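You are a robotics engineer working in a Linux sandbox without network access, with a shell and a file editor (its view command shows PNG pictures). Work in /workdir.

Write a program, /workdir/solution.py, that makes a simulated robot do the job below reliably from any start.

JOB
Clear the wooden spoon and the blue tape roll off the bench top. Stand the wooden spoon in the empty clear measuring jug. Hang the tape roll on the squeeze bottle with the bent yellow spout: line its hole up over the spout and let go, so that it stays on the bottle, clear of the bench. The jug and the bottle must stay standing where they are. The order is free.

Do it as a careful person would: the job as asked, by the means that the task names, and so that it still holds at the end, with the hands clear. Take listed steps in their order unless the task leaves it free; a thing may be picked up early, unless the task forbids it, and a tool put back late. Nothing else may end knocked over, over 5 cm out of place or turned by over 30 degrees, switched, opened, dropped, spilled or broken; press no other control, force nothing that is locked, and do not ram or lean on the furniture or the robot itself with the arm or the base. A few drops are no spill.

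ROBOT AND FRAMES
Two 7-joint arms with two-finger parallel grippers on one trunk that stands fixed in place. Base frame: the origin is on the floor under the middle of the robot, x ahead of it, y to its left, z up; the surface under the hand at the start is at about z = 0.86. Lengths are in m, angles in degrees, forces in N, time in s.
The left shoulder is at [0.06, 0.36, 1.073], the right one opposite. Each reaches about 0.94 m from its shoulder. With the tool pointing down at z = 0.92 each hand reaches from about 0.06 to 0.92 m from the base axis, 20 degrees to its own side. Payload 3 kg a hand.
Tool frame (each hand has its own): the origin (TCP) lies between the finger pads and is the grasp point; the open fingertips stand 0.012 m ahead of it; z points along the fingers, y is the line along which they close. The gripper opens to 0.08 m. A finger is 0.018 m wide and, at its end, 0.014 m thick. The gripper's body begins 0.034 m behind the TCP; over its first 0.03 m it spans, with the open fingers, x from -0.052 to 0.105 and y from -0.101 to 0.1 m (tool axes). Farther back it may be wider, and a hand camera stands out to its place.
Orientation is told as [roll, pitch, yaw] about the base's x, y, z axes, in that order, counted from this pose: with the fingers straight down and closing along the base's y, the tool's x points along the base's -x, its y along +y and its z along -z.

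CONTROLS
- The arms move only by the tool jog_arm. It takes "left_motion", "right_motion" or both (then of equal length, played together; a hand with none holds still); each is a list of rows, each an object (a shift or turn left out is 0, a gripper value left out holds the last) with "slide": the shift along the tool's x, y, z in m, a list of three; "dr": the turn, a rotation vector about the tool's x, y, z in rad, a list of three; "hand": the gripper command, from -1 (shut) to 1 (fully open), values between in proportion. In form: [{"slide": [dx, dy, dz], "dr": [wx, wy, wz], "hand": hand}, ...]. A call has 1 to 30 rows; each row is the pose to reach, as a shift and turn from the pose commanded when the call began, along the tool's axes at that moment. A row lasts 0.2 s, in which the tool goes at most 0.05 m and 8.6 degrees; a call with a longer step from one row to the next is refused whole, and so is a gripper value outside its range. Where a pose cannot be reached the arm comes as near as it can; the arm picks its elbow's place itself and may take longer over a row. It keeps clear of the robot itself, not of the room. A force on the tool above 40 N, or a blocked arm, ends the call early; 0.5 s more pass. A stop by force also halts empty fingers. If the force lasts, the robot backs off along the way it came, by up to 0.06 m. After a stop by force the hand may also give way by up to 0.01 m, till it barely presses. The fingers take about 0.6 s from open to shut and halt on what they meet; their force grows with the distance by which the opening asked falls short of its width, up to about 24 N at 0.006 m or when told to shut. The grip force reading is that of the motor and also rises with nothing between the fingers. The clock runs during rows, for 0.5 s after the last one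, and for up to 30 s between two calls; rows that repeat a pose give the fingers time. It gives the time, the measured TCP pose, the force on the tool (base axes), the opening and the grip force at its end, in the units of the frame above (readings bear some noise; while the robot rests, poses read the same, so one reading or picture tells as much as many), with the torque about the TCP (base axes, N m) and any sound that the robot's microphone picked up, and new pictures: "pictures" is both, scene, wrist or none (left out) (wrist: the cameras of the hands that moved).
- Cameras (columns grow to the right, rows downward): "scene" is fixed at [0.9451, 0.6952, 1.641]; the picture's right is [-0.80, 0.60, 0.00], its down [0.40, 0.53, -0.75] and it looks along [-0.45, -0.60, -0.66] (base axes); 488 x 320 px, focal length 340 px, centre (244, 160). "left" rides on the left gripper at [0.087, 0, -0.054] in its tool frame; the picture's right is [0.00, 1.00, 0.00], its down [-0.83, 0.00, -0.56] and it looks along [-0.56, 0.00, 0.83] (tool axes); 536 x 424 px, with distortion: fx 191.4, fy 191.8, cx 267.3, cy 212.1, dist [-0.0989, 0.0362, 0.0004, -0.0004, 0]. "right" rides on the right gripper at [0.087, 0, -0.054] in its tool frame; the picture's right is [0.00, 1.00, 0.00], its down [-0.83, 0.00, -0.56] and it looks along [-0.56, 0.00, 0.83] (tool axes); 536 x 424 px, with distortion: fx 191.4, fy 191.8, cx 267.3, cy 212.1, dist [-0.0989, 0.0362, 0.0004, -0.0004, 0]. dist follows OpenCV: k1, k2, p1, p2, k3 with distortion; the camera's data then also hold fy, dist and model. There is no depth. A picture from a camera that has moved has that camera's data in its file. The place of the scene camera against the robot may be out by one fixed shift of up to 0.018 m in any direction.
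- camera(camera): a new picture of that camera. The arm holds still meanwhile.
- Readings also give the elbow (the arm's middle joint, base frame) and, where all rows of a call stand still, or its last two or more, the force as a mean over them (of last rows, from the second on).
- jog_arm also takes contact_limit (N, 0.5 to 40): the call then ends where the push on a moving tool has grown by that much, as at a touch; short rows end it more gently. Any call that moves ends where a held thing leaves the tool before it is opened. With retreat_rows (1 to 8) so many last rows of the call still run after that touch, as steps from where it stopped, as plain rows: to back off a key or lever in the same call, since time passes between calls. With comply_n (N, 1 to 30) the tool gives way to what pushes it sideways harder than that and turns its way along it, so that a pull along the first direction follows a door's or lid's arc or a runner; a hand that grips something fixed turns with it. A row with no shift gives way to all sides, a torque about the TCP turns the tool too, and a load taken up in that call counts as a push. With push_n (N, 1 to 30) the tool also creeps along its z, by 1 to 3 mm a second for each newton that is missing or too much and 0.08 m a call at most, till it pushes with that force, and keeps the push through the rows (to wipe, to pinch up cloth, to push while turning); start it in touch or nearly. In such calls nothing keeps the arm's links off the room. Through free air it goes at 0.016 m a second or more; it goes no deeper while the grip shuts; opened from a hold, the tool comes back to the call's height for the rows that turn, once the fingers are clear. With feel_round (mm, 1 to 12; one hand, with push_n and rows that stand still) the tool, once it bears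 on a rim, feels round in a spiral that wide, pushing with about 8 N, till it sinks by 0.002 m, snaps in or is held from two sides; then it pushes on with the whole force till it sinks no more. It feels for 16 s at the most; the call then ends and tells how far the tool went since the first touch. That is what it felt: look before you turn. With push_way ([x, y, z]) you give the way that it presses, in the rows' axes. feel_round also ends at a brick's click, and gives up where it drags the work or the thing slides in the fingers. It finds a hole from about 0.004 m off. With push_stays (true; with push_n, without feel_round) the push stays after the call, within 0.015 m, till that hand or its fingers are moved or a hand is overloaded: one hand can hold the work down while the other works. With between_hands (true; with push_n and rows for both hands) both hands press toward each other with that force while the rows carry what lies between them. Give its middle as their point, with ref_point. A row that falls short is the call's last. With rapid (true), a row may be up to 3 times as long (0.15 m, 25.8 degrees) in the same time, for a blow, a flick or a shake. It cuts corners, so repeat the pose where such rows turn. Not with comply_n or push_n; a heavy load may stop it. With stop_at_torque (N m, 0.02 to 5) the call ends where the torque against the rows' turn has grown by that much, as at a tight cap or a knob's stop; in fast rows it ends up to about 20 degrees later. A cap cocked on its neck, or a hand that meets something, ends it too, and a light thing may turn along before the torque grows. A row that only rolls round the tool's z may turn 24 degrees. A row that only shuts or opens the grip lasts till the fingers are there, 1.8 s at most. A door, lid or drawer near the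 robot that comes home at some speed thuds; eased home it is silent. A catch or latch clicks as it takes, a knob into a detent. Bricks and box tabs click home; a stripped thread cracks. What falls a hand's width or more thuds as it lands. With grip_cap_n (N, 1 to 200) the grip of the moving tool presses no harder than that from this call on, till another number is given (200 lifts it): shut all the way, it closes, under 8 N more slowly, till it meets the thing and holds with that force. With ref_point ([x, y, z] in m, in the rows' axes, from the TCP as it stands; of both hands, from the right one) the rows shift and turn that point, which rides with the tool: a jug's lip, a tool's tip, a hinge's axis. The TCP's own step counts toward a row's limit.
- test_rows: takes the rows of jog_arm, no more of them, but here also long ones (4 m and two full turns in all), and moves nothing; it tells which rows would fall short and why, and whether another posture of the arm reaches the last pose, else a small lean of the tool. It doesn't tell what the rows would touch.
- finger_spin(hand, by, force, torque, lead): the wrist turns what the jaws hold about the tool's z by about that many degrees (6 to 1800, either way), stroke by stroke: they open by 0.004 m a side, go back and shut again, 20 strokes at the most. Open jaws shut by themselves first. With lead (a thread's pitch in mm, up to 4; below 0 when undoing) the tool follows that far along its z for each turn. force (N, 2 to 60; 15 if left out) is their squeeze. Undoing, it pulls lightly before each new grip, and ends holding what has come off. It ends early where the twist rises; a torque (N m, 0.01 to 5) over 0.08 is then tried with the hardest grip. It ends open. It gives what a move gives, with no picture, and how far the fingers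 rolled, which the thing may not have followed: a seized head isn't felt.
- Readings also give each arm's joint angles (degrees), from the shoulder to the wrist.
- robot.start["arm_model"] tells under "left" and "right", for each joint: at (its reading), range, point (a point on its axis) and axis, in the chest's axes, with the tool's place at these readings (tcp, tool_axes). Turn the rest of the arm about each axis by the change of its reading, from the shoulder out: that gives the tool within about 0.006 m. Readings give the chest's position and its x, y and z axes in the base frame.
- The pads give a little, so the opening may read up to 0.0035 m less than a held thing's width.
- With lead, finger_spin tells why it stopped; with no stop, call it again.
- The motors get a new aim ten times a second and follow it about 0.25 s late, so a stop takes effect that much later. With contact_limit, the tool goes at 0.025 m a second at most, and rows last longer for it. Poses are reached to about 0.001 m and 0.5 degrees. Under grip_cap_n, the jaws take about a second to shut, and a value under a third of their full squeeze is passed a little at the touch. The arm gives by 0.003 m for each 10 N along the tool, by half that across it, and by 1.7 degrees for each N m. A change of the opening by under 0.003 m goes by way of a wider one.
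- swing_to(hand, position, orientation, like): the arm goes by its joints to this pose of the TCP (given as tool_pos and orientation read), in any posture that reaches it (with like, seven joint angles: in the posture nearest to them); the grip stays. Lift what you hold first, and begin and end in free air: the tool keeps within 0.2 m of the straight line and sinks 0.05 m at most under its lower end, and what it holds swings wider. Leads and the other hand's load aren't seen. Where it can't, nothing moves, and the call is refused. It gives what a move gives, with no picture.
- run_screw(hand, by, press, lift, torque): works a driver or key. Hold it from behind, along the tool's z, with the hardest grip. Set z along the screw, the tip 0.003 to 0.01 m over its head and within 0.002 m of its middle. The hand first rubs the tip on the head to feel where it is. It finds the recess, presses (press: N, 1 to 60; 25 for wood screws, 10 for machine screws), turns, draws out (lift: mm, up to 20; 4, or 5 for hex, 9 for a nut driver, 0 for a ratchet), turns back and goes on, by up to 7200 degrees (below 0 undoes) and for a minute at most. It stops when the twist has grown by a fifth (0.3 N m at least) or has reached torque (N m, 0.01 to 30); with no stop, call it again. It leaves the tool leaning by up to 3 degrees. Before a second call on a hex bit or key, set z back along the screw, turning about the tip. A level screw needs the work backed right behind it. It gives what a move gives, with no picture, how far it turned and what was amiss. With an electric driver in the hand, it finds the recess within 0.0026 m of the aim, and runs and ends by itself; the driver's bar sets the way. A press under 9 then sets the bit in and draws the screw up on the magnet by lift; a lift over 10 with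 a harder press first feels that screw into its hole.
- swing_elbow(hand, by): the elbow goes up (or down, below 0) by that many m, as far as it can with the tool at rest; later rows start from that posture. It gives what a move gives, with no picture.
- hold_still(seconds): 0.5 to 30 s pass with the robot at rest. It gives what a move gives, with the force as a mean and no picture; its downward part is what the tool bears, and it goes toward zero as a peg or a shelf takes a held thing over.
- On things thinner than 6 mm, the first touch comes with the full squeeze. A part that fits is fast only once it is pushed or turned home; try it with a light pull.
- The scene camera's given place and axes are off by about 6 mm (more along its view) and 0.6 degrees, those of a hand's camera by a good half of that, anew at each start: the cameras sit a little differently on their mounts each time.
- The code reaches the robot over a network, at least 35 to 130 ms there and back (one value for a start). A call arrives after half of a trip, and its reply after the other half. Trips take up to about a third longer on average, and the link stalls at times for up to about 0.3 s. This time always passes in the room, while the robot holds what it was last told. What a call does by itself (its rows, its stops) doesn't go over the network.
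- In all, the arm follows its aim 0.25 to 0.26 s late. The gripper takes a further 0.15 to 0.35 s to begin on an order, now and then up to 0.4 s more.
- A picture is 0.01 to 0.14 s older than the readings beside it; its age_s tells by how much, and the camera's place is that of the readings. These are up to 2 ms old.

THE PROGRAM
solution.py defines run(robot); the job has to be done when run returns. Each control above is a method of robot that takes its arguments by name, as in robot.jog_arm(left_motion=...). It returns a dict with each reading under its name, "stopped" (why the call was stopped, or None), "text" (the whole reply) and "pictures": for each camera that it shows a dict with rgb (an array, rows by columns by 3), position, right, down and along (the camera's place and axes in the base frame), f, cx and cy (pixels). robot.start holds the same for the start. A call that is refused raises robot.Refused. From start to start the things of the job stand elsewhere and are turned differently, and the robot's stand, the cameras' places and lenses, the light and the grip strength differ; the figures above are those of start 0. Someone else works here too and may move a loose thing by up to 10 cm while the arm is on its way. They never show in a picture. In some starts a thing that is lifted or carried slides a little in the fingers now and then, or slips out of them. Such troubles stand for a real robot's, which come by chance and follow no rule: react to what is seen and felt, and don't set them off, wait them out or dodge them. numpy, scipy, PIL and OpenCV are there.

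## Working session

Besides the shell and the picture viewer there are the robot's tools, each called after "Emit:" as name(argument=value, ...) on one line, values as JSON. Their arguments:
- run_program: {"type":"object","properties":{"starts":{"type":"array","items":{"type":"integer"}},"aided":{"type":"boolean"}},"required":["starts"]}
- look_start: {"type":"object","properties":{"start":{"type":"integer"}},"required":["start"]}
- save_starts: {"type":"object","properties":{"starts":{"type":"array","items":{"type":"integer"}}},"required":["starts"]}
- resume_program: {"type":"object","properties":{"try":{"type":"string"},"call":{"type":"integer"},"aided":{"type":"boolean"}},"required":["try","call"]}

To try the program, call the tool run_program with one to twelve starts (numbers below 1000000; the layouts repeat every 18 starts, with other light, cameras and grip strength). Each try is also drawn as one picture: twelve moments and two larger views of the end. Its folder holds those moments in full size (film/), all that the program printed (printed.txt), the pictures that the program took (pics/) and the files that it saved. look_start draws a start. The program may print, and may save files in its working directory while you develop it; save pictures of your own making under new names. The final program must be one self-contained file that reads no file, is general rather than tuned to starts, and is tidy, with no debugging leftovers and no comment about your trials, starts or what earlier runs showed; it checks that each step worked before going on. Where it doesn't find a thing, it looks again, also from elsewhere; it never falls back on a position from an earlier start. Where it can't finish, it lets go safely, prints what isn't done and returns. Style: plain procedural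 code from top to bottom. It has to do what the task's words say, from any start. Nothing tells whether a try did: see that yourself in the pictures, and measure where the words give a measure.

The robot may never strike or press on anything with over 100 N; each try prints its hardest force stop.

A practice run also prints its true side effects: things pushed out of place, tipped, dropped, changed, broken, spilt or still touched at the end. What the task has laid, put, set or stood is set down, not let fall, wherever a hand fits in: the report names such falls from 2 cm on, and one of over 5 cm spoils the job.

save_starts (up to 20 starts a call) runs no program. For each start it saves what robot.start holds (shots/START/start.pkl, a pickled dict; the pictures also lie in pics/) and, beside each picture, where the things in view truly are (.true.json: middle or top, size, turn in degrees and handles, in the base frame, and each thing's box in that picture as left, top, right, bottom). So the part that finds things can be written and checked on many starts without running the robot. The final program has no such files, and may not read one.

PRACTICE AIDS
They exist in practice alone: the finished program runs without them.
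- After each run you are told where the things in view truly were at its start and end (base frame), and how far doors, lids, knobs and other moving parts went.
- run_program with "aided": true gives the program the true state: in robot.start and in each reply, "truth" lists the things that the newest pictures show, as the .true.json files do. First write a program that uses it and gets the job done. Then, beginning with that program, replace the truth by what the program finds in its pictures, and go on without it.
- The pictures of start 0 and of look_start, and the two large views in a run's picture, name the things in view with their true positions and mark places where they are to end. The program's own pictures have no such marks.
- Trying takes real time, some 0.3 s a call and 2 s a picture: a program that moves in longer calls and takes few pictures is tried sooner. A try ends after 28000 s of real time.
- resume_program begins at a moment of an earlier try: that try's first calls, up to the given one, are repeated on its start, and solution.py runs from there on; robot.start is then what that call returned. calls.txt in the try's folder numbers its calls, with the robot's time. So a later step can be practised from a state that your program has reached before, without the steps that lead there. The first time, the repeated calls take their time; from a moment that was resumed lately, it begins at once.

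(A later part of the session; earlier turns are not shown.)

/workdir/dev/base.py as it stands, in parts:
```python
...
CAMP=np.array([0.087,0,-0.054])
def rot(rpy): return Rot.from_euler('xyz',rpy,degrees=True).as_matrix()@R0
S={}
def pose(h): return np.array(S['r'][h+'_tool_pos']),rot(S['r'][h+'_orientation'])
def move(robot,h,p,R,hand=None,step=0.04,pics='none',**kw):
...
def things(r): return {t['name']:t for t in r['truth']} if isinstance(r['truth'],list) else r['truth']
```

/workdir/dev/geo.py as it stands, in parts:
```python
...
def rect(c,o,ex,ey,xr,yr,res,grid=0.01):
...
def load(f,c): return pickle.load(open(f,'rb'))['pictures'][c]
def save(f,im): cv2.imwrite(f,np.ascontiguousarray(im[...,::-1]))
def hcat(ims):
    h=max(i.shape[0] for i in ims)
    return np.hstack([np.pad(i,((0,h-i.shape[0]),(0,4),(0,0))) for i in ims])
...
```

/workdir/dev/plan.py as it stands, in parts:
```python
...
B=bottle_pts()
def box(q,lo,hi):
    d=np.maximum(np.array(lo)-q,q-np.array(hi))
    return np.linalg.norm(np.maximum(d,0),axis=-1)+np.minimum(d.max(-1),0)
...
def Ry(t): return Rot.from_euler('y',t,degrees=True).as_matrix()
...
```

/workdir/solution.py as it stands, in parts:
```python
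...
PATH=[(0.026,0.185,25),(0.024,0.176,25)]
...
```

Emit:
run_program(starts=[0], aided=true)

```text
start 0: the program ran to its end; ended at 33 s after 24 calls; force stops 0; side effects: none; picture: runs/004_start0/film.png
truly, at the start (base frame, m): wooden spoon middle [0.586, -0.191, 0.868], turned 11.0 degrees; cloudy jug top [0.621, -0.419, 0.864], turned -107.0 degrees; masking tape roll middle [0.638, 0.416, 0.869], turned -83.0 degrees; wash bottle middle [0.575, 0.171, 0.965], turned 80.0 degrees; cloudy measuring jug middle [0.625, -0.406, 0.915], turned -107.0 degrees; upright clamp handle middle [0.907, 0.069, 1.062], slid to 0.0 (shut 0.0, open -0.043)
truly, at the end (base frame, m): wooden spoon middle [0.586, -0.191, 0.868], turned 11.0 degrees; cloudy jug top [0.621, -0.419, 0.864], turned -107.0 degrees; masking tape roll middle [0.573, 0.173, 1.004], turned -9.0 degrees; wash bottle middle [0.575, 0.175, 0.965], turned 79.0 degrees; cloudy measuring jug middle [0.625, -0.406, 0.915], turned -107.0 degrees; upright clamp handle middle [0.907, 0.069, 1.062], slid to 0.0 (shut 0.0, open -0.043)
truly, parts that move: upright clamp handle slides from 0 (shut) to -43 (open) mm: 0 at the start, 0 to 0 on the way, 0 at the end; upright clamp screw turns from 0 (shut) to 3700 (open) degrees: 7.3 at the start, 7.3 to 7.3 on the way, 7.3 at the end; upright clamp pad slides from -58 (shut) to 42 (open) mm: 0.1 at the start, 0.1 to 0.1 on the way, 0.1 at the end
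-0.8, 77.2, 101.2] [0.9, 0.2, -1.5] 0.0226
left t 19.2 err [-0.0013  0.0005  0.0002] 0.5 None [21.6, 12.1, 7.7, 98.0, -25.7, 80.1, 116.5] [0.0, 0.9, -1.1] 0.0226
left t 20.8 err [-0.0012 -0.0006  0.0007] 0.0 None [21.3, 13.3, 7.5, 102.1, -26.3, 75.0, 118.0] [-0.8, -1.1, 1.4] 0.0226
left t 22.2 err [ 0.0011  0.0001 -0.0002] 0.2 None [21.2, 14.2, 7.2, 103.2, -26.9, 73.0, 118.6] [0.5, -0.3, -1.6] 0.0226
    {'name': 'masking tape roll', 'centre': [0.573, 0.159, 1.045], 'size': [0.12, 0.117, 0.019], 'yaw': -3.0, 'tilt': 25, 'foot_top_z': [1.008, 1.081]}
    {'name': 'wash bottle', 'centre': [0.576, 0.175, 0.965], 'size': [0.103, 0.074, 0.209], 'yaw': 79.0, 'tilt': 0, 'foot_top_z': [0.86, 1.07]}
left t 23.2 err [ 0.0004  0.0004 -0.0009] 0.3 None [20.9, 14.4, 7.1, 104.3, -26.6, 71.6, 118.6] [0.0, 0.1, -1.1] 0.0226
    {'name': 'masking tape roll', 'centre': [0.573, 0.162, 1.035], 'size': [0.12, 0.117, 0.019], 'yaw': -3.0, 'tilt': 24, 'foot_top_z': [1.0, 1.071]}
    {'name': 'wash bottle', 'centre': [0.575, 0.175, 0.965], 'size': [0.103, 0.074, 0.209], 'yaw': 79.0, 'tilt': 0, 'foot_top_z': [0.86, 1.069]}
grip 0.0316 0.1 None
    {'name': 'masking tape roll', 'centre': [0.573, 0.173, 1.004], 'size': [0.12, 0.117, 0.019], 'yaw': -9.0, 'tilt': 46, 'foot_top_z': [0.947, 1.062]}
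    {'name': 'wash bottle', 'centre': [0.575, 0.175, 0.965], 'size': [0.103, 0.074, 0.209], 'yaw': 79.0, 'tilt': 0, 'foot_top_z': [0.86, 1.069]}
left t 26.8 err [-0.0002  0.0005  0.0001] 0.0 None [22.7, 13.6, 8.1, 97.3, -25.3, 79.7, 117.7] [0.3, 0.5, 0.3] 0.0316
    {'name': 'masking tape roll', 'centre': [0.573, 0.173, 1.004], 'size': [0.12, 0.117, 0.019], 'yaw': -9.0, 'tilt': 46, 'foot_top_z': [0.947, 1.062]}
    {'name': 'wash bottle', 'centre': [0.575, 0.175, 0.965], 'size': [0.103, 0.074, 0.209], 'yaw': 79.0, 'tilt': 0, 'foot_top_z': [0.86, 1.069]}
left t 28.6 err [-0.0008  0.      0.0008] 0.1 None [22.0, 10.9, 7.4, 87.5, -24.6, 90.4, 110.9] [-0.4, -0.4, 0.6] 0.08
left t 31.4 err [ 0.0013 -0.0011 -0.0005] 0.4 None [20.6, -15.9, -0.5, 109.7, -0.2, 86.2, 19.8] [0.2, 0.0, -0.3] 0.08
left t 32.9 err [-0.0002  0.0002  0.0011] 0.6 None [16.3, -25.7, 7.9, 152.8, -12.9, 30.4, 34.6] [-0.4, -0.9, 0.7] 0.08
    {'name': 'masking tape roll', 'centre': [0.573, 0.173, 1.004], 'size': [0.12, 0.117, 0.019], 'yaw': -9.0, 'tilt': 46, 'foot_top_z': [0.947, 1.062]}
    {'name': 'wash bottle', 'centre': [0.575, 0.175, 0.965], 'size': [0.103, 0.074, 0.209], 'yaw': 79.0, 'tilt': 0, 'foot_top_z': [0.86, 1.069]}
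```

```bash
cd /workdir; head -22 runs/004_start0/printed.txt | cut -c1-200; cat > dev/t1.py <<'E'
from geo import *
d='runs/004_start0/'
save('dev/a.png',hcat([load(d+'A.pkl','left')['rgb'],load(d+'B.pkl','left')['rgb'][::-1,::-1]]))
E
python3 dev/t1.py
```

```text
empty [0.5, 0.2, 0.3]
left t 5.7 err [ 0.0016  0.0018 -0.0004] 0.1 None [1.3, 11.7, -2.3, 118.3, 0.7, 50.1, -1.4] [-0.6, 0.0, 0.5] 0.0502
left t 7.3 err [-0.0006 -0.0009  0.0005] 0.0 None [1.3, 21.1, -1.9, 121.5, 1.2, 37.5, -1.4] [0.7, 0.4, -0.5] 0.0502
grip 0.0226 24.0 None
left t 11.4 err [-0.0005  0.0003  0.0008] 0.1 None [1.3, 2.6, -2.1, 99.6, 0.2, 77.8, -0.8] [0.6, 0.3, -1.2] 0.0226
held [-0.5, 0.7, -0.5] [-0.03, 0.01, 0.0]
    {'name': 'masking tape roll', 'centre': [0.638, 0.415, 1.169], 'size': [0.12, 0.117, 0.019], 'yaw': -83.0, 'tilt': 0, 'foot_top_z': [1.159, 1.179]}
    {'name': 'wash bottle', 'centre': [0.575, 0.171, 0.965], 'size': [0.103, 0.074, 0.209], 'yaw': 80.0, 'tilt': 0, 'foot_top_z': [0.86, 1.069]}
off [-0.0005      0.04771354  0.00771674]
left t 17.9 err [ 0.0006 -0.0019 -0.0023] 0.3 None [14.6, 6.8, 6.8, 96.1, -0.8, 77.2, 101.2] [0.9, 0.2, -1.5] 0.0226
left t 19.2 err [-0.0013  0.0005  0.0002] 0.5 None [21.6, 12.1, 7.7, 98.0, -25.7, 80.1, 116.5] [0.0, 0.9, -1.1] 0.0226
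left t 20.8 err [-0.0012 -0.0006  0.0007] 0.0 None [21.3, 13.3, 7.5, 102.1, -26.3, 75.0, 118.0] [-0.8, -1.1, 1.4] 0.0226
left t 22.2 err [ 0.0011  0.0001 -0.0002] 0.2 None [21.2, 14.2, 7.2, 103.2, -26.9, 73.0, 118.6] [0.5, -0.3, -1.6] 0.0226
    {'name': 'masking tape roll', 'centre': [0.573, 0.159, 1.045], 'size': [0.12, 0.117, 0.019], 'yaw': -3.0, 'tilt': 25, 'foot_top_z': [1.008, 1.081]}
    {'name': 'wash bottle', 'centre': [0.576, 0.175, 0.965], 'size': [0.103, 0.074, 0.209], 'yaw': 79.0, 'tilt': 0, 'foot_top_z': [0.86, 1.07]}
left t 23.2 err [ 0.0004  0.0004 -0.0009] 0.3 None [20.9, 14.4, 7.1, 104.3, -26.6, 71.6, 118.6] [0.0, 0.1, -1.1] 0.0226
    {'name': 'masking tape roll', 'centre': [0.573, 0.162, 1.035], 'size': [0.12, 0.117, 0.019], 'yaw': -3.0, 'tilt': 24, 'foot_top_z': [1.0, 1.071]}
    {'name': 'wash bottle', 'centre': [0.575, 0.175, 0.965], 'size': [0.103, 0.074, 0.209], 'yaw': 79.0, 'tilt': 0, 'foot_top_z': [0.86, 1.069]}
grip 0.0316 0.1 None
    {'name': 'masking tape roll', 'centre': [0.573, 0.173, 1.004], 'size': [0.12, 0.117, 0.019], 'yaw': -9.0, 'tilt': 46, 'foot_top_z': [0.947, 1.062]}
    {'name': 'wash bottle', 'centre': [0.575, 0.175, 0.965], 'size': [0.103, 0.074, 0.209], 'yaw': 79.0, 'tilt': 0, 'foot_top_z': [0.86, 1.069]}
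left t 26.8 err [-0.0002  0.0005  0.0001] 0.0 None [22.7, 13.6, 8.1, 97.3, -25.3, 79.7, 117.7] [0.3, 0.5, 0.3] 0.0316
```

View /workdir/dev/a.png

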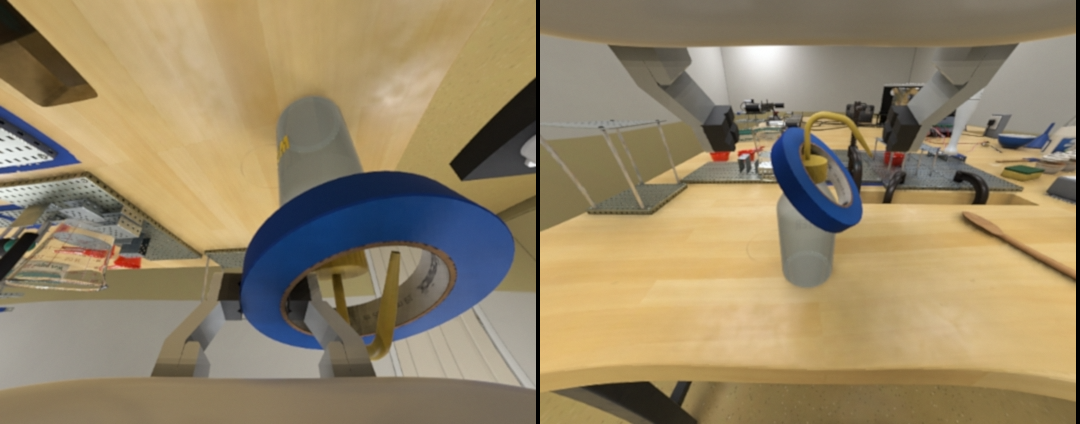

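View /workdir/runs/004_start0/film.png

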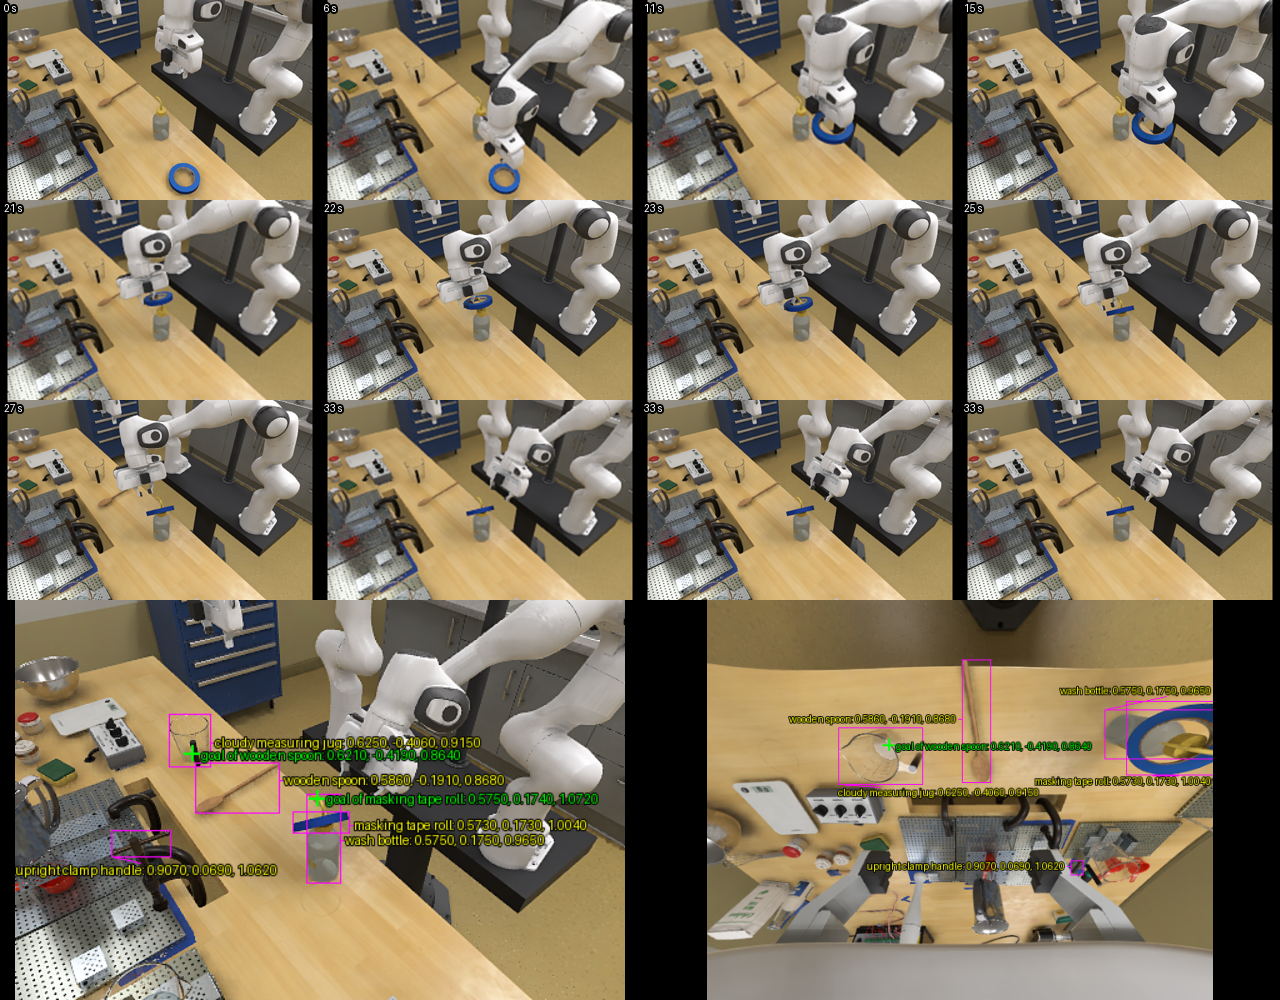

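```bash
cd /workdir; cat dev/base.py > solution.py; cat >> solution.py <<'E'
def run(robot):
    S['r']=robot.start
    move(robot,'left',[0.5,0.2,1.3],rot([0,0,0]),hand=-0.45)
    R=rot([0,-56,90])
    move(robot,'right',[0.5,-0.2,1.35],rot([0,0,90]))
    move(robot,'right',np.array([0.5,-0.10,1.345])-R@CAMP,R)
    for k,y in enumerate([0,90,-90]):
        r=move(robot,'left',[0.5,0.2,1.3],rot([0,0,y]))
        c=robot.camera(camera='right')
        pickle.dump({'r':r,'pictures':c['pictures']},open(f'H{k}.pkl','wb'))
E
```

```text
(no output)
```

Emit:
run_program(starts=[4], aided=true)

```text
start 4: the program ran to its end; ended at 14 s after 9 calls; force stops 0; side effects: none; picture: runs/005_start4/film.png
truly, at the start (base frame, m): wooden spoon middle [0.717, -0.019, 0.868], turned -48.0 degrees; cloudy jug top [0.68, -0.431, 0.864], turned -31.0 degrees; masking tape roll middle [0.621, 0.449, 0.869], turned -155.0 degrees; wash bottle middle [0.57, 0.29, 0.965], turned 62.0 degrees; cloudy measuring jug middle [0.669, -0.424, 0.915], turned -31.0 degrees
truly, at the end (base frame, m): wooden spoon middle [0.717, -0.019, 0.868], turned -48.0 degrees; cloudy jug top [0.68, -0.431, 0.864], turned -31.0 degrees; masking tape roll middle [0.621, 0.449, 0.869], turned -155.0 degrees; wash bottle middle [0.57, 0.29, 0.965], turned 62.0 degrees
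left t 1.4 err [-0.0043  0.0011  0.0003] 0.1 None [5.8, -15.4, 11.7, 101.1, 3.0, 93.8, 17.4] [0.4, -0.1, 0.4] 0.0225
right t 4.4 err [ 0.0013 -0.0002 -0.0008] 0.2 None [18.0, -11.1, 1.6, 89.6, 0.3, 101.2, -70.3] [0.0, -0.1, -0.4] 0.0798
right t 6.5 err [ 0.0005 -0.0009  0.0003] 0.3 None [24.8, -12.8, 0.4, 102.4, 53.1, 69.8, -74.7] [0.2, -0.2, 1.3] 0.0798
left t 7.5 err [ 0.0012 -0.0006  0.0008] 0.1 None [5.8, -14.4, 11.8, 100.1, 2.9, 93.8, 17.5] [0.0, 0.6, 0.0] 0.0225
left t 10.6 err [ 0.004  -0.0006 -0.0008] 0.4 None [-3.4, -14.3, 19.4, 99.5, 4.8, 94.3, 106.0] [-1.2, -0.1, 0.0] 0.0225
left t 14.0 err [ 0.0004 -0.0013  0.0001] 113.3 None [-124.4, -89.4, 23.2, 90.8, 86.1, 156.7, 118.4] [1.0, -0.4, 0.0] 0.0225
```

```bash
cd /workdir; cat > dev/t1.py <<'E'
from geo import *
from base import rot
d='runs/005_start4/'
ims=[]
for k,ax in [(0,0),(1,1)]:
    D=pickle.load(open(d+f'H{k}.pkl','rb')); r=D['r']; R=rot(r['left_orientation']); p=np.array(r['left_tool_pos'])
    ims.append(rect(D['pictures']['right'],p,R[:,ax],-R[:,2],(-0.14,0.16),(-0.03,0.3),0.0005))
save('dev/a.png',hcat(ims))
E
python3 dev/t1.py
```

```text
(no output)
```

View /workdir/dev/a.png

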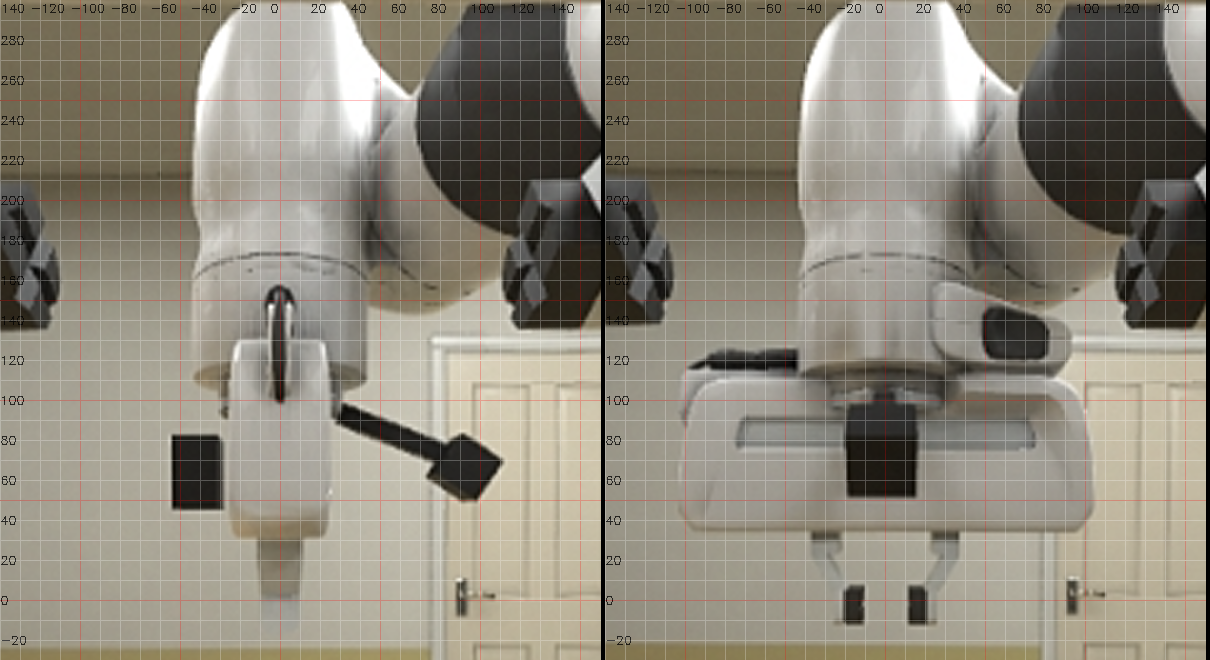

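```bash
cd /workdir; cat > dev/plan2.py <<'E'
import numpy as np,sys
from scipy import ndimage as ni
from plan import B,box,Ry,Rot
def Rz(t): return Rot.from_euler('z',t,degrees=True).as_matrix()
def hand_sdf(t,op=0.0):
    # t: points in (x towards camera, y closing, w behind the tcp)
    x,y,w=t[...,0],t[...,1],t[...,2]
    th=np.interp(w,[0.007,0.022],[0.014,0.027]); ay=np.abs(y)
    d=np.stack([np.maximum(0.0112+op-ay,ay-0.0112-op-th),np.abs(x)-0.01,np.maximum(-0.012-w,w-0.04)],-1)
    f=np.linalg.norm(np.maximum(d,0),axis=-1)+np.minimum(d.max(-1),0)
    b=np.minimum(np.minimum(box(t,[-.021,-.102,.035],[.021,.102,.11]),box(t,[-.053,-.02,.045],[0,.02,.09])),box(t,[.03,-.02,.048],[.108,.02,.09]))
    return f,b
def clear(c,R,phi,beta,cam,TZ=0.0075,parts=False,op=0):
    q=((B[:,:3]-c[...,None,:])@R).astype(np.float32)
    d1=box(np.stack([np.hypot(q[...,0],q[...,1]),q[...,2]],-1),[.0375,-.0095],[.060,.0095])
    G=Rz(phi-90)   # finger at +y of this frame
    t=(q@G-[0,0.0487,TZ])@Ry(-beta)   # beta>0: hand leans to -x (back)
    t[...,0]*=cam
    d2,d3=hand_sdf(t,op)
    if parts: return [round(1000*float((x-B[:,3]).min()),1) for x in (d1,d2,d3)]
    return (np.minimum(np.minimum(d1,d2),d3)-B[:,3]).min(-1)
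if __name__=='__main__':
  xs=np.arange(-0.01,0.07,0.002); zs=np.arange(0.14,0.26,0.002); ts=np.arange(-20,85,4)
  X,Z=np.meshgrid(xs,zs,indexing='ij')
  for phi,beta,cam in eval(sys.argv[1]):
    c=np.stack([X,0*X-0.002,Z],-1)
    C=np.array([clear(c,Ry(t),phi,beta,cam) for t in ts])
    # threaded: the front section is on the bottle's side of the tip
    T=np.array([((np.array([.066,0,.172])-c)@Ry(t)[:,2]>0.012)&(Z<0.195)&((np.array([.066,0,.172])-c)@Ry(t)[:,0]>0.0)&((np.array([0,0,.175])-c)@Ry(t)[:,0]>-0.038) for t in ts])
    print('phi',phi,'beta',beta,'cam',cam)
    for lim in np.arange(0.001,0.012,0.001):
        L,n=ni.label(C>=lim,np.ones((3,3,3))); ok=(L==L[5,20,-1])&T&(L>0)
        if not ok.any(): break
        ZZ=np.where(ok,Z[None],9); k=np.unravel_index(np.argmin(ZZ),ZZ.shape)
        print('  clr %d lowest tilt %d x %d z %d  tilts %d..%d'%(round(lim*1000),ts[k[0]],round(xs[k[1]]*1000),round(zs[k[2]]*1000),ts[ok.any((1,2))].min(),ts[ok.any((1,2))].max()))
E
time python3 dev/plan2.py "[(90,0,1),(90,20,1),(90,35,1),(90,-20,1),(90,-35,-1),(120,0,1),(120,20,1)]"
```

```text
phi 90 beta 0 cam 1
  clr 1 lowest tilt 16 x 28 z 168  tilts 16..84
  clr 2 lowest tilt 16 x 24 z 170  tilts 16..84
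  clr 3 lowest tilt 24 x 24 z 170  tilts 16..84
  clr 4 lowest tilt 24 x 22 z 172  tilts 16..84
  clr 5 lowest tilt 24 x 20 z 174  tilts 24..84
  clr 6 lowest tilt 84 x 50 z 178  tilts 28..84
  clr 7 lowest tilt 84 x 52 z 178  tilts 36..84
  clr 8 lowest tilt 84 x 50 z 180  tilts 40..84
  clr 9 lowest tilt 84 x 52 z 180  tilts 44..84
  clr 10 lowest tilt 84 x 50 z 182  tilts 48..84
  clr 11 lowest tilt 84 x 48 z 184  tilts 52..84
phi 90 beta 20 cam 1
  clr 1 lowest tilt 8 x -10 z 170  tilts 8..84
  clr 2 lowest tilt 12 x -10 z 172  tilts 12..84
  clr 3 lowest tilt 24 x 22 z 172  tilts 12..84
  clr 4 lowest tilt 12 x -8 z 174  tilts 12..84
  clr 5 lowest tilt 28 x 22 z 174  tilts 16..84
  clr 6 lowest tilt 84 x 50 z 178  tilts 20..84
  clr 7 lowest tilt 84 x 52 z 178  tilts 28..84
  clr 8 lowest tilt 84 x 50 z 180  tilts 32..84
  clr 9 lowest tilt 84 x 52 z 180  tilts 32..84
  clr 10 lowest tilt 84 x 50 z 182  tilts 40..84
  clr 11 lowest tilt 84 x 48 z 184  tilts 48..84
phi 90 beta 35 cam 1
  clr 1 lowest tilt 12 x 12 z 168  tilts 12..84
  clr 2 lowest tilt 12 x 12 z 170  tilts 12..84
  clr 3 lowest tilt 12 x -10 z 174  tilts 12..84
  clr 4 lowest tilt 40 x 18 z 174  tilts 16..84
  clr 5 lowest tilt 24 x 14 z 176  tilts 16..84
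  clr 6 lowest tilt 20 x -4 z 178  tilts 20..84
  clr 7 lowest tilt 84 x 52 z 178  tilts 24..84
  clr 8 lowest tilt 24 x 0 z 180  tilts 24..84
  clr 9 lowest tilt 84 x 52 z 180  tilts 32..84
  clr 10 lowest tilt 84 x 50 z 182  tilts 36..84
  clr 11 lowest tilt 84 x 48 z 184  tilts 40..84
phi 90 beta -20 cam 1
  clr 1 lowest tilt 24 x 26 z 164  tilts 16..84
  clr 2 lowest tilt 20 x 26 z 166  tilts 16..84
  clr 3 lowest tilt 24 x 24 z 168  tilts 20..84
  clr 4 lowest tilt 20 x 24 z 170  tilts 20..84
  clr 5 lowest tilt 24 x 20 z 174  tilts 24..84
  clr 6 lowest tilt 84 x 50 z 178  tilts 36..84
  clr 7 lowest tilt 84 x 52 z 178  tilts 48..84
  clr 8 lowest tilt 84 x 50 z 180  tilts 48..84
  clr 9 lowest tilt 84 x 52 z 180  tilts 56..84
  clr 10 lowest tilt 84 x 50 z 182  tilts 68..84
  clr 11 lowest tilt 84 x 48 z 184  tilts 68..84
phi 90 beta -35 cam -1
  clr 1 lowest tilt 16 x 24 z 166  tilts 16..84
  clr 2 lowest tilt 20 x 26 z 166  tilts 16..84
  clr 3 lowest tilt 20 x 24 z 170  tilts 20..84
  clr 4 lowest tilt 84 x 50 z 176  tilts 40..84
  clr 5 lowest tilt 84 x 52 z 176  tilts 48..84
  clr 6 lowest tilt 84 x 50 z 178  tilts 56..84
  clr 7 lowest tilt 84 x 52 z 178  tilts 60..84
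  clr 8 lowest tilt 84 x 50 z 180  tilts 64..84
  clr 9 lowest tilt 84 x 52 z 180  tilts 68..84
  clr 10 lowest tilt 84 x 50 z 182  tilts 68..84
  clr 11 lowest tilt 84 x 48 z 184  tilts 72..84
phi 120 beta 0 cam 1
  clr 1 lowest tilt 84 x 50 z 172  tilts 16..84
  clr 2 lowest tilt 84 x 48 z 174  tilts 16..84
  clr 3 lowest tilt 84 x 52 z 174  tilts 16..84
  clr 4 lowest tilt 84 x 50 z 176  tilts 16..84
  clr 5 lowest tilt 84 x 52 z 176  tilts 24..84
  clr 6 lowest tilt 84 x 50 z 178  tilts 28..84
  clr 7 lowest tilt 84 x 52 z 178  tilts 32..84
  clr 8 lowest tilt 84 x 50 z 180  tilts 36..84
  clr 9 lowest tilt 84 x 52 z 180  tilts 36..84
  clr 10 lowest tilt 84 x 50 z 182  tilts 40..84
  clr 11 lowest tilt 84 x 52 z 184  tilts 72..84
phi 120 beta 20 cam 1
  clr 1 lowest tilt -12 x -10 z 140  tilts -12..84
  clr 2 lowest tilt -8 x -10 z 142  tilts -12..84
  clr 3 lowest tilt -8 x -10 z 144  tilts -8..84
  clr 4 lowest tilt -8 x -10 z 146  tilts -8..84
  clr 5 lowest tilt 8 x -8 z 170  tilts 8..84
  clr 6 lowest tilt 12 x -6 z 174  tilts 12..84
  clr 7 lowest tilt 84 x 52 z 178  tilts 28..84
  clr 8 lowest tilt 84 x 50 z 180  tilts 28..84
  clr 9 lowest tilt 84 x 52 z 180  tilts 36..84
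  clr 10 lowest tilt 84 x 50 z 182  tilts 40..84
  clr 11 lowest tilt 84 x 48 z 184  tilts 48..84
real	1m2.922s
user	0m59.325s
sys	0m2.897s
```

```bash
cd /workdir; cat > dev/plan3.py <<'E'
from plan2 import *
from scipy.optimize import minimize
def seg(W,n=6):
    P=[]
    for a,b in zip(W[:-1],W[1:]):
        for t in np.linspace(0,1,n,endpoint=False): P.append(a+(b-a)*t)
    return np.array(P+[W[-1]])
def cl(w,beta,cam,parts=False,y=-0.002): return clear(np.array([w[1]/1000,y,w[2]/1000]),Ry(w[0]),90,beta,cam,parts=parts)
if __name__=='__main__':
  for beta,tmax in [(20,50),(20,44),(10,44),(0,40)]:
    print('beta',beta,'tmax',tmax)
    # best x for each (tilt,z)
    for z in (215,205,200,195,190,185,180,176,172):
        out=[]
        for t in (20,26,32,38,44,50):
            if t>tmax: continue
            xs=np.arange(12,60); C=clear(np.stack([xs/1000,0*xs-0.002,0*xs+z/1000],-1),Ry(t),90,beta,1)
            k=np.argmax(np.where(xs<48,C,-1)); out.append('t%d x%d c%4.1f'%(t,xs[k],C[k]*1000))
        print(' z',z,' | '.join(out))
E
python3 dev/plan3.py
```

```text
beta 20 tmax 50
 z 215 t20 x37 c12.8 | t26 x44 c13.7 | t32 x47 c12.6 | t38 x47 c 8.6 | t44 x47 c 4.6 | t50 x12 c 1.0
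 z 205 t20 x35 c 5.1 | t26 x41 c 5.6 | t32 x47 c 6.6 | t38 x47 c 3.7 | t44 x12 c 1.6 | t50 x12 c 7.6
 z 200 t20 x36 c 2.5 | t26 x39 c 1.5 | t32 x44 c 3.2 | t38 x47 c 3.8 | t44 x12 c 5.2 | t50 x14 c 9.3
 z 195 t20 x36 c 0.8 | t26 x38 c-0.1 | t32 x39 c 0.3 | t38 x12 c 3.3 | t44 x12 c 8.8 | t50 x16 c11.0
 z 190 t20 x35 c-0.2 | t26 x35 c 0.2 | t32 x12 c 1.8 | t38 x12 c 7.2 | t44 x13 c11.2 | t50 x18 c12.1
 z 185 t20 x33 c 0.0 | t26 x12 c 0.7 | t32 x12 c 6.0 | t38 x16 c 8.7 | t44 x20 c 9.7 | t50 x20 c 9.2
 z 180 t20 x31 c 0.2 | t26 x12 c 5.2 | t32 x20 c 6.0 | t38 x21 c 6.0 | t44 x20 c 5.8 | t50 x12 c 5.5
 z 176 t20 x12 c 3.7 | t26 x12 c 5.5 | t32 x15 c 5.5 | t38 x17 c 5.5 | t44 x17 c 5.4 | t50 x17 c 4.6
 z 172 t20 x16 c 2.5 | t26 x23 c 3.5 | t32 x22 c 3.1 | t38 x20 c 2.7 | t44 x19 c 2.4 | t50 x17 c 1.6
beta 20 tmax 44
 z 215 t20 x37 c12.8 | t26 x44 c13.7 | t32 x47 c12.6 | t38 x47 c 8.6 | t44 x47 c 4.6
 z 205 t20 x35 c 5.1 | t26 x41 c 5.6 | t32 x47 c 6.6 | t38 x47 c 3.7 | t44 x12 c 1.6
 z 200 t20 x36 c 2.5 | t26 x39 c 1.5 | t32 x44 c 3.2 | t38 x47 c 3.8 | t44 x12 c 5.2
 z 195 t20 x36 c 0.8 | t26 x38 c-0.1 | t32 x39 c 0.3 | t38 x12 c 3.3 | t44 x12 c 8.8
 z 190 t20 x35 c-0.2 | t26 x35 c 0.2 | t32 x12 c 1.8 | t38 x12 c 7.2 | t44 x13 c11.2
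 z 185 t20 x33 c 0.0 | t26 x12 c 0.7 | t32 x12 c 6.0 | t38 x16 c 8.7 | t44 x20 c 9.7
 z 180 t20 x31 c 0.2 | t26 x12 c 5.2 | t32 x20 c 6.0 | t38 x21 c 6.0 | t44 x20 c 5.8
 z 176 t20 x12 c 3.7 | t26 x12 c 5.5 | t32 x15 c 5.5 | t38 x17 c 5.5 | t44 x17 c 5.4
 z 172 t20 x16 c 2.5 | t26 x23 c 3.5 | t32 x22 c 3.1 | t38 x20 c 2.7 | t44 x19 c 2.4
beta 10 tmax 44
 z 215 t20 x37 c12.8 | t26 x44 c13.7 | t32 x47 c12.6 | t38 x47 c 8.6 | t44 x47 c 4.6
 z 205 t20 x35 c 5.1 | t26 x41 c 5.6 | t32 x47 c 6.6 | t38 x47 c 3.7 | t44 x12 c 1.6
 z 200 t20 x36 c 2.5 | t26 x39 c 1.5 | t32 x44 c 3.2 | t38 x47 c 3.8 | t44 x12 c 5.2
 z 195 t20 x36 c 0.8 | t26 x38 c-0.1 | t32 x39 c 0.3 | t38 x12 c 3.3 | t44 x12 c 8.8
 z 190 t20 x35 c-0.2 | t26 x35 c 0.2 | t32 x12 c 1.8 | t38 x12 c 7.2 | t44 x15 c10.3
 z 185 t20 x33 c 0.0 | t26 x12 c 0.7 | t32 x12 c 6.0 | t38 x16 c 8.3 | t44 x20 c 9.1
 z 180 t20 x31 c 0.2 | t26 x12 c 5.2 | t32 x20 c 6.0 | t38 x21 c 6.3 | t44 x21 c 5.5
 z 176 t20 x12 c 3.7 | t26 x16 c 5.5 | t32 x17 c 5.5 | t38 x17 c 5.5 | t44 x17 c 5.0
 z 172 t20 x23 c 3.7 | t26 x23 c 3.8 | t32 x21 c 3.6 | t38 x20 c 3.5 | t44 x19 c 2.4
beta 0 tmax 40
 z 215 t20 x37 c12.8 | t26 x44 c13.7 | t32 x47 c12.6 | t38 x47 c 8.6
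 z 205 t20 x35 c 5.1 | t26 x41 c 5.6 | t32 x47 c 6.6 | t38 x47 c 3.7
 z 200 t20 x36 c 2.5 | t26 x39 c 1.5 | t32 x44 c 3.2 | t38 x47 c 3.8
 z 195 t20 x36 c 0.8 | t26 x38 c-0.1 | t32 x39 c 0.3 | t38 x12 c 3.3
 z 190 t20 x35 c-0.2 | t26 x35 c 0.2 | t32 x12 c 1.8 | t38 x12 c 7.2
 z 185 t20 x33 c 0.0 | t26 x12 c 0.7 | t32 x12 c 6.0 | t38 x18 c 7.4
 z 180 t20 x31 c 0.2 | t26 x12 c 5.2 | t32 x20 c 5.7 | t38 x21 c 5.9
 z 176 t20 x12 c 3.7 | t26 x16 c 5.5 | t32 x18 c 5.5 | t38 x19 c 5.5
 z 172 t20 x22 c 3.9 | t26 x22 c 4.5 | t32 x21 c 4.0 | t38 x20 c 3.5
```

```bash
cd /workdir; cat > dev/plan4.py <<'E'
from plan3 import *
from scipy.sparse import coo_matrix
from scipy.sparse.csgraph import dijkstra
import itertools
xs=np.arange(6,80,2); zs=np.arange(166,250,2)
X,Z=np.meshgrid(xs,zs,indexing='ij'); c=np.stack([X/1000,0*X-0.002,Z/1000],-1)
for beta,tmax in [(20,50),(20,62),(10,46),(0,40)]:
    ts=np.arange(16,tmax+1,2)
    C=np.array([clear(c,Ry(t),90,beta,1) for t in ts])*1000
    W=np.where(C>0.5,1+(12/np.maximum(C,0.5))**5,1e12); idx=np.arange(C.size).reshape(C.shape)
    I,J,V=[],[],[]
    for d in itertools.product((-1,0,1),repeat=3):
        if d<=(0,0,0): continue
        a=tuple(slice(max(0,-k),C.shape[i]-max(0,k)) for i,k in enumerate(d)); b=tuple(slice(max(0,k),C.shape[i]-max(0,-k)) for i,k in enumerate(d))
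        I+=[idx[a].ravel()];J+=[idx[b].ravel()];V+=[((W[a]+W[b])*np.linalg.norm(np.array(d)*[.7,1,1])).ravel()]
    G=coo_matrix((np.concatenate(V),(np.concatenate(I),np.concatenate(J))),shape=(C.size,C.size))
    s=idx[list(ts).index(30),list(xs).index(50),-1]; e=idx[list(ts).index(28),list(xs).index(22),list(zs).index(174)]
    D,P=dijkstra(G,directed=False,indices=s,return_predecessors=True)
    path=[];n=e
    while n>=0: k=np.unravel_index(n,C.shape); path.append((int(ts[k[0]]),int(xs[k[1]]),int(zs[k[2]]),round(float(C[k]),1))); n=P[n]
    print(beta,tmax,path[::-1][::3],path[0])
E
python3 dev/plan4.py
```

```text
20 50 [(30, 50, 248, 37.7), (34, 56, 242, 35.6), (38, 60, 236, 32.1), (38, 60, 230, 28.2), (38, 60, 224, 24.4), (38, 60, 218, 20.6), (38, 60, 212, 17.0), (42, 60, 206, 13.5), (48, 58, 200, 10.2), (50, 52, 196, 7.7), (50, 46, 194, 5.1), (50, 40, 192, 3.9), (50, 34, 188, 3.7), (50, 28, 188, 6.7), (50, 22, 188, 10.6), (44, 20, 186, 9.7), (38, 20, 182, 7.4), (32, 22, 178, 5.5)] (28, 22, 174, 5.1)
20 62 [(30, 50, 248, 37.7), (32, 56, 242, 36.9), (38, 62, 236, 33.6), (42, 66, 230, 30.1), (42, 66, 224, 26.3), (42, 66, 218, 23.1), (42, 66, 212, 20.0), (48, 66, 206, 16.5), (54, 66, 200, 14.8), (60, 60, 196, 12.1), (62, 54, 194, 10.9), (62, 48, 192, 9.7), (62, 42, 192, 7.3), (62, 36, 192, 8.0), (62, 30, 192, 10.6), (60, 24, 192, 13.4), (54, 20, 190, 12.4), (48, 20, 188, 11.1), (42, 20, 184, 8.9), (36, 20, 182, 7.2), (30, 22, 176, 5.5)] (28, 22, 174, 5.1)
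10 46 [(30, 50, 248, 37.7), (34, 56, 242, 35.6), (36, 58, 236, 31.9), (36, 58, 230, 28.0), (36, 58, 224, 24.1), (36, 58, 218, 20.3), (38, 58, 212, 16.0), (42, 58, 206, 12.1), (44, 54, 200, 8.1), (46, 48, 196, 4.8), (46, 42, 194, 3.4), (46, 36, 190, 2.2), (46, 30, 188, 3.8), (46, 24, 186, 7.6), (42, 20, 184, 8.6), (36, 20, 182, 7.2), (30, 22, 176, 5.5)] (28, 22, 174, 5.1)
0 40 [(30, 50, 248, 37.7), (34, 56, 242, 35.6), (34, 56, 236, 31.7), (34, 56, 230, 27.8), (34, 56, 224, 24.0), (34, 56, 218, 19.9), (36, 56, 212, 15.2), (38, 54, 206, 10.4), (38, 48, 200, 4.4), (40, 42, 194, 2.3), (40, 36, 190, 0.9), (40, 30, 186, 1.5), (40, 26, 184, 4.7), (36, 22, 182, 6.0), (30, 22, 176, 5.5)] (28, 22, 174, 5.1)
```

```bash
cd /workdir; cat > dev/exp2.py <<'E'
def Rz(a): return Rot.from_euler('z',a,degrees=True).as_matrix()
def Ry(a): return Rot.from_euler('y',a,degrees=True).as_matrix()
def grip(robot,h,w,n=2):
    S['r']=robot.jog_arm(**{h+'_motion':[{'hand':w/0.04-1}]*n})
def tr(robot,tag=''):
    r=robot.camera(camera='scene'); T=things(r)
    t=T.get('masking tape roll'); b=T.get('wash bottle')
    if t and b: L.append(f"{tag} ring {np.round(1000*S['F'].T@(np.array(t['centre'])-S['ax']))} tilt {t['tilt']} bottle moved {np.round(1000*S['F'].T@(np.array(b['centre'])-S['b0']))} tilt {b['tilt']}")
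    return T
L=[]
def run(robot):
    S['r']=robot.start; h='left'
    T=things(robot.start)
    b=T['wash bottle']; a=b['yaw']+180; F=Rz(a); ax=np.array(b['centre'])-0.0150*F[:,0]; ax[2]=0.86
    S.update(F=F,ax=ax,b0=np.array(b['centre']))
    t=np.array(T['masking tape roll']['centre'])
    beta=20; PATH=PATHS[round(b['yaw'])]
    yaw=a%360-360; cam=-1
    if yaw<-170: yaw+=180; cam=1
    R=rot([0,cam*beta*-1*-1,0]); R=rot([0,beta*cam,0])
    p=t-0.049*R[:,1]; p[2]=0.877
    move(robot,h,p+[0,0,0.1],R,hand=0.25)
    move(robot,h,p,R,step=0.02)
    grip(robot,h,0)
    move(robot,h,p+[0,0,0.33],R)
    T=tr(robot); p0,Ra=pose(h); off=Ra.T@(np.array(T['masking tape roll']['centre'])-p0); L.append(f"off {off} {T['masking tape roll']} {S['r']['left_gripper_width']}")
    Rh=Rz(yaw)@R
    move(robot,h,ax+[0,0,0.33],Rz(yaw/2)@R)
    def go(tilt,x,z,y=0,**k):
        R=F@Ry(tilt)@F.T@Rh
        return move(robot,h,ax+F@[x/1000,y/1000,z/1000]-R@off,R,**k)
    go(20,50,300);go(50,66,230);go(58,64,202,step=0.01);go(62,48,192,step=0.01);tr(robot,'a');go(62,30,192,step=0.005);tr(robot,'b');go(48,20,188,step=0.005);go(36,20,182,step=0.005);tr(robot,'c')
    for w in PATH:
        go(*w,step=0.005); tr(robot,str(w))
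    grip(robot,h,0.032,3); tr(robot,'open')
    p0,Ra=pose(h)
    move(robot,h,p0-Ra[:,2]*0.06,Ra,step=0.01)
    move(robot,h,p0+[0,0,0.15],Ra,hand=1); robot.hold_still(seconds=3); tr(robot,'end')
    print('\n'.join(L))
E
(cat dev/base.py; echo "PATHS={80:[(28,22,174)],62:[(20,6,180),(8,0,182)],54:[(28,12,176)],58:[(28,22,176,5)]}"; cat dev/exp2.py) > solution.py
```

```text
(no output)
```

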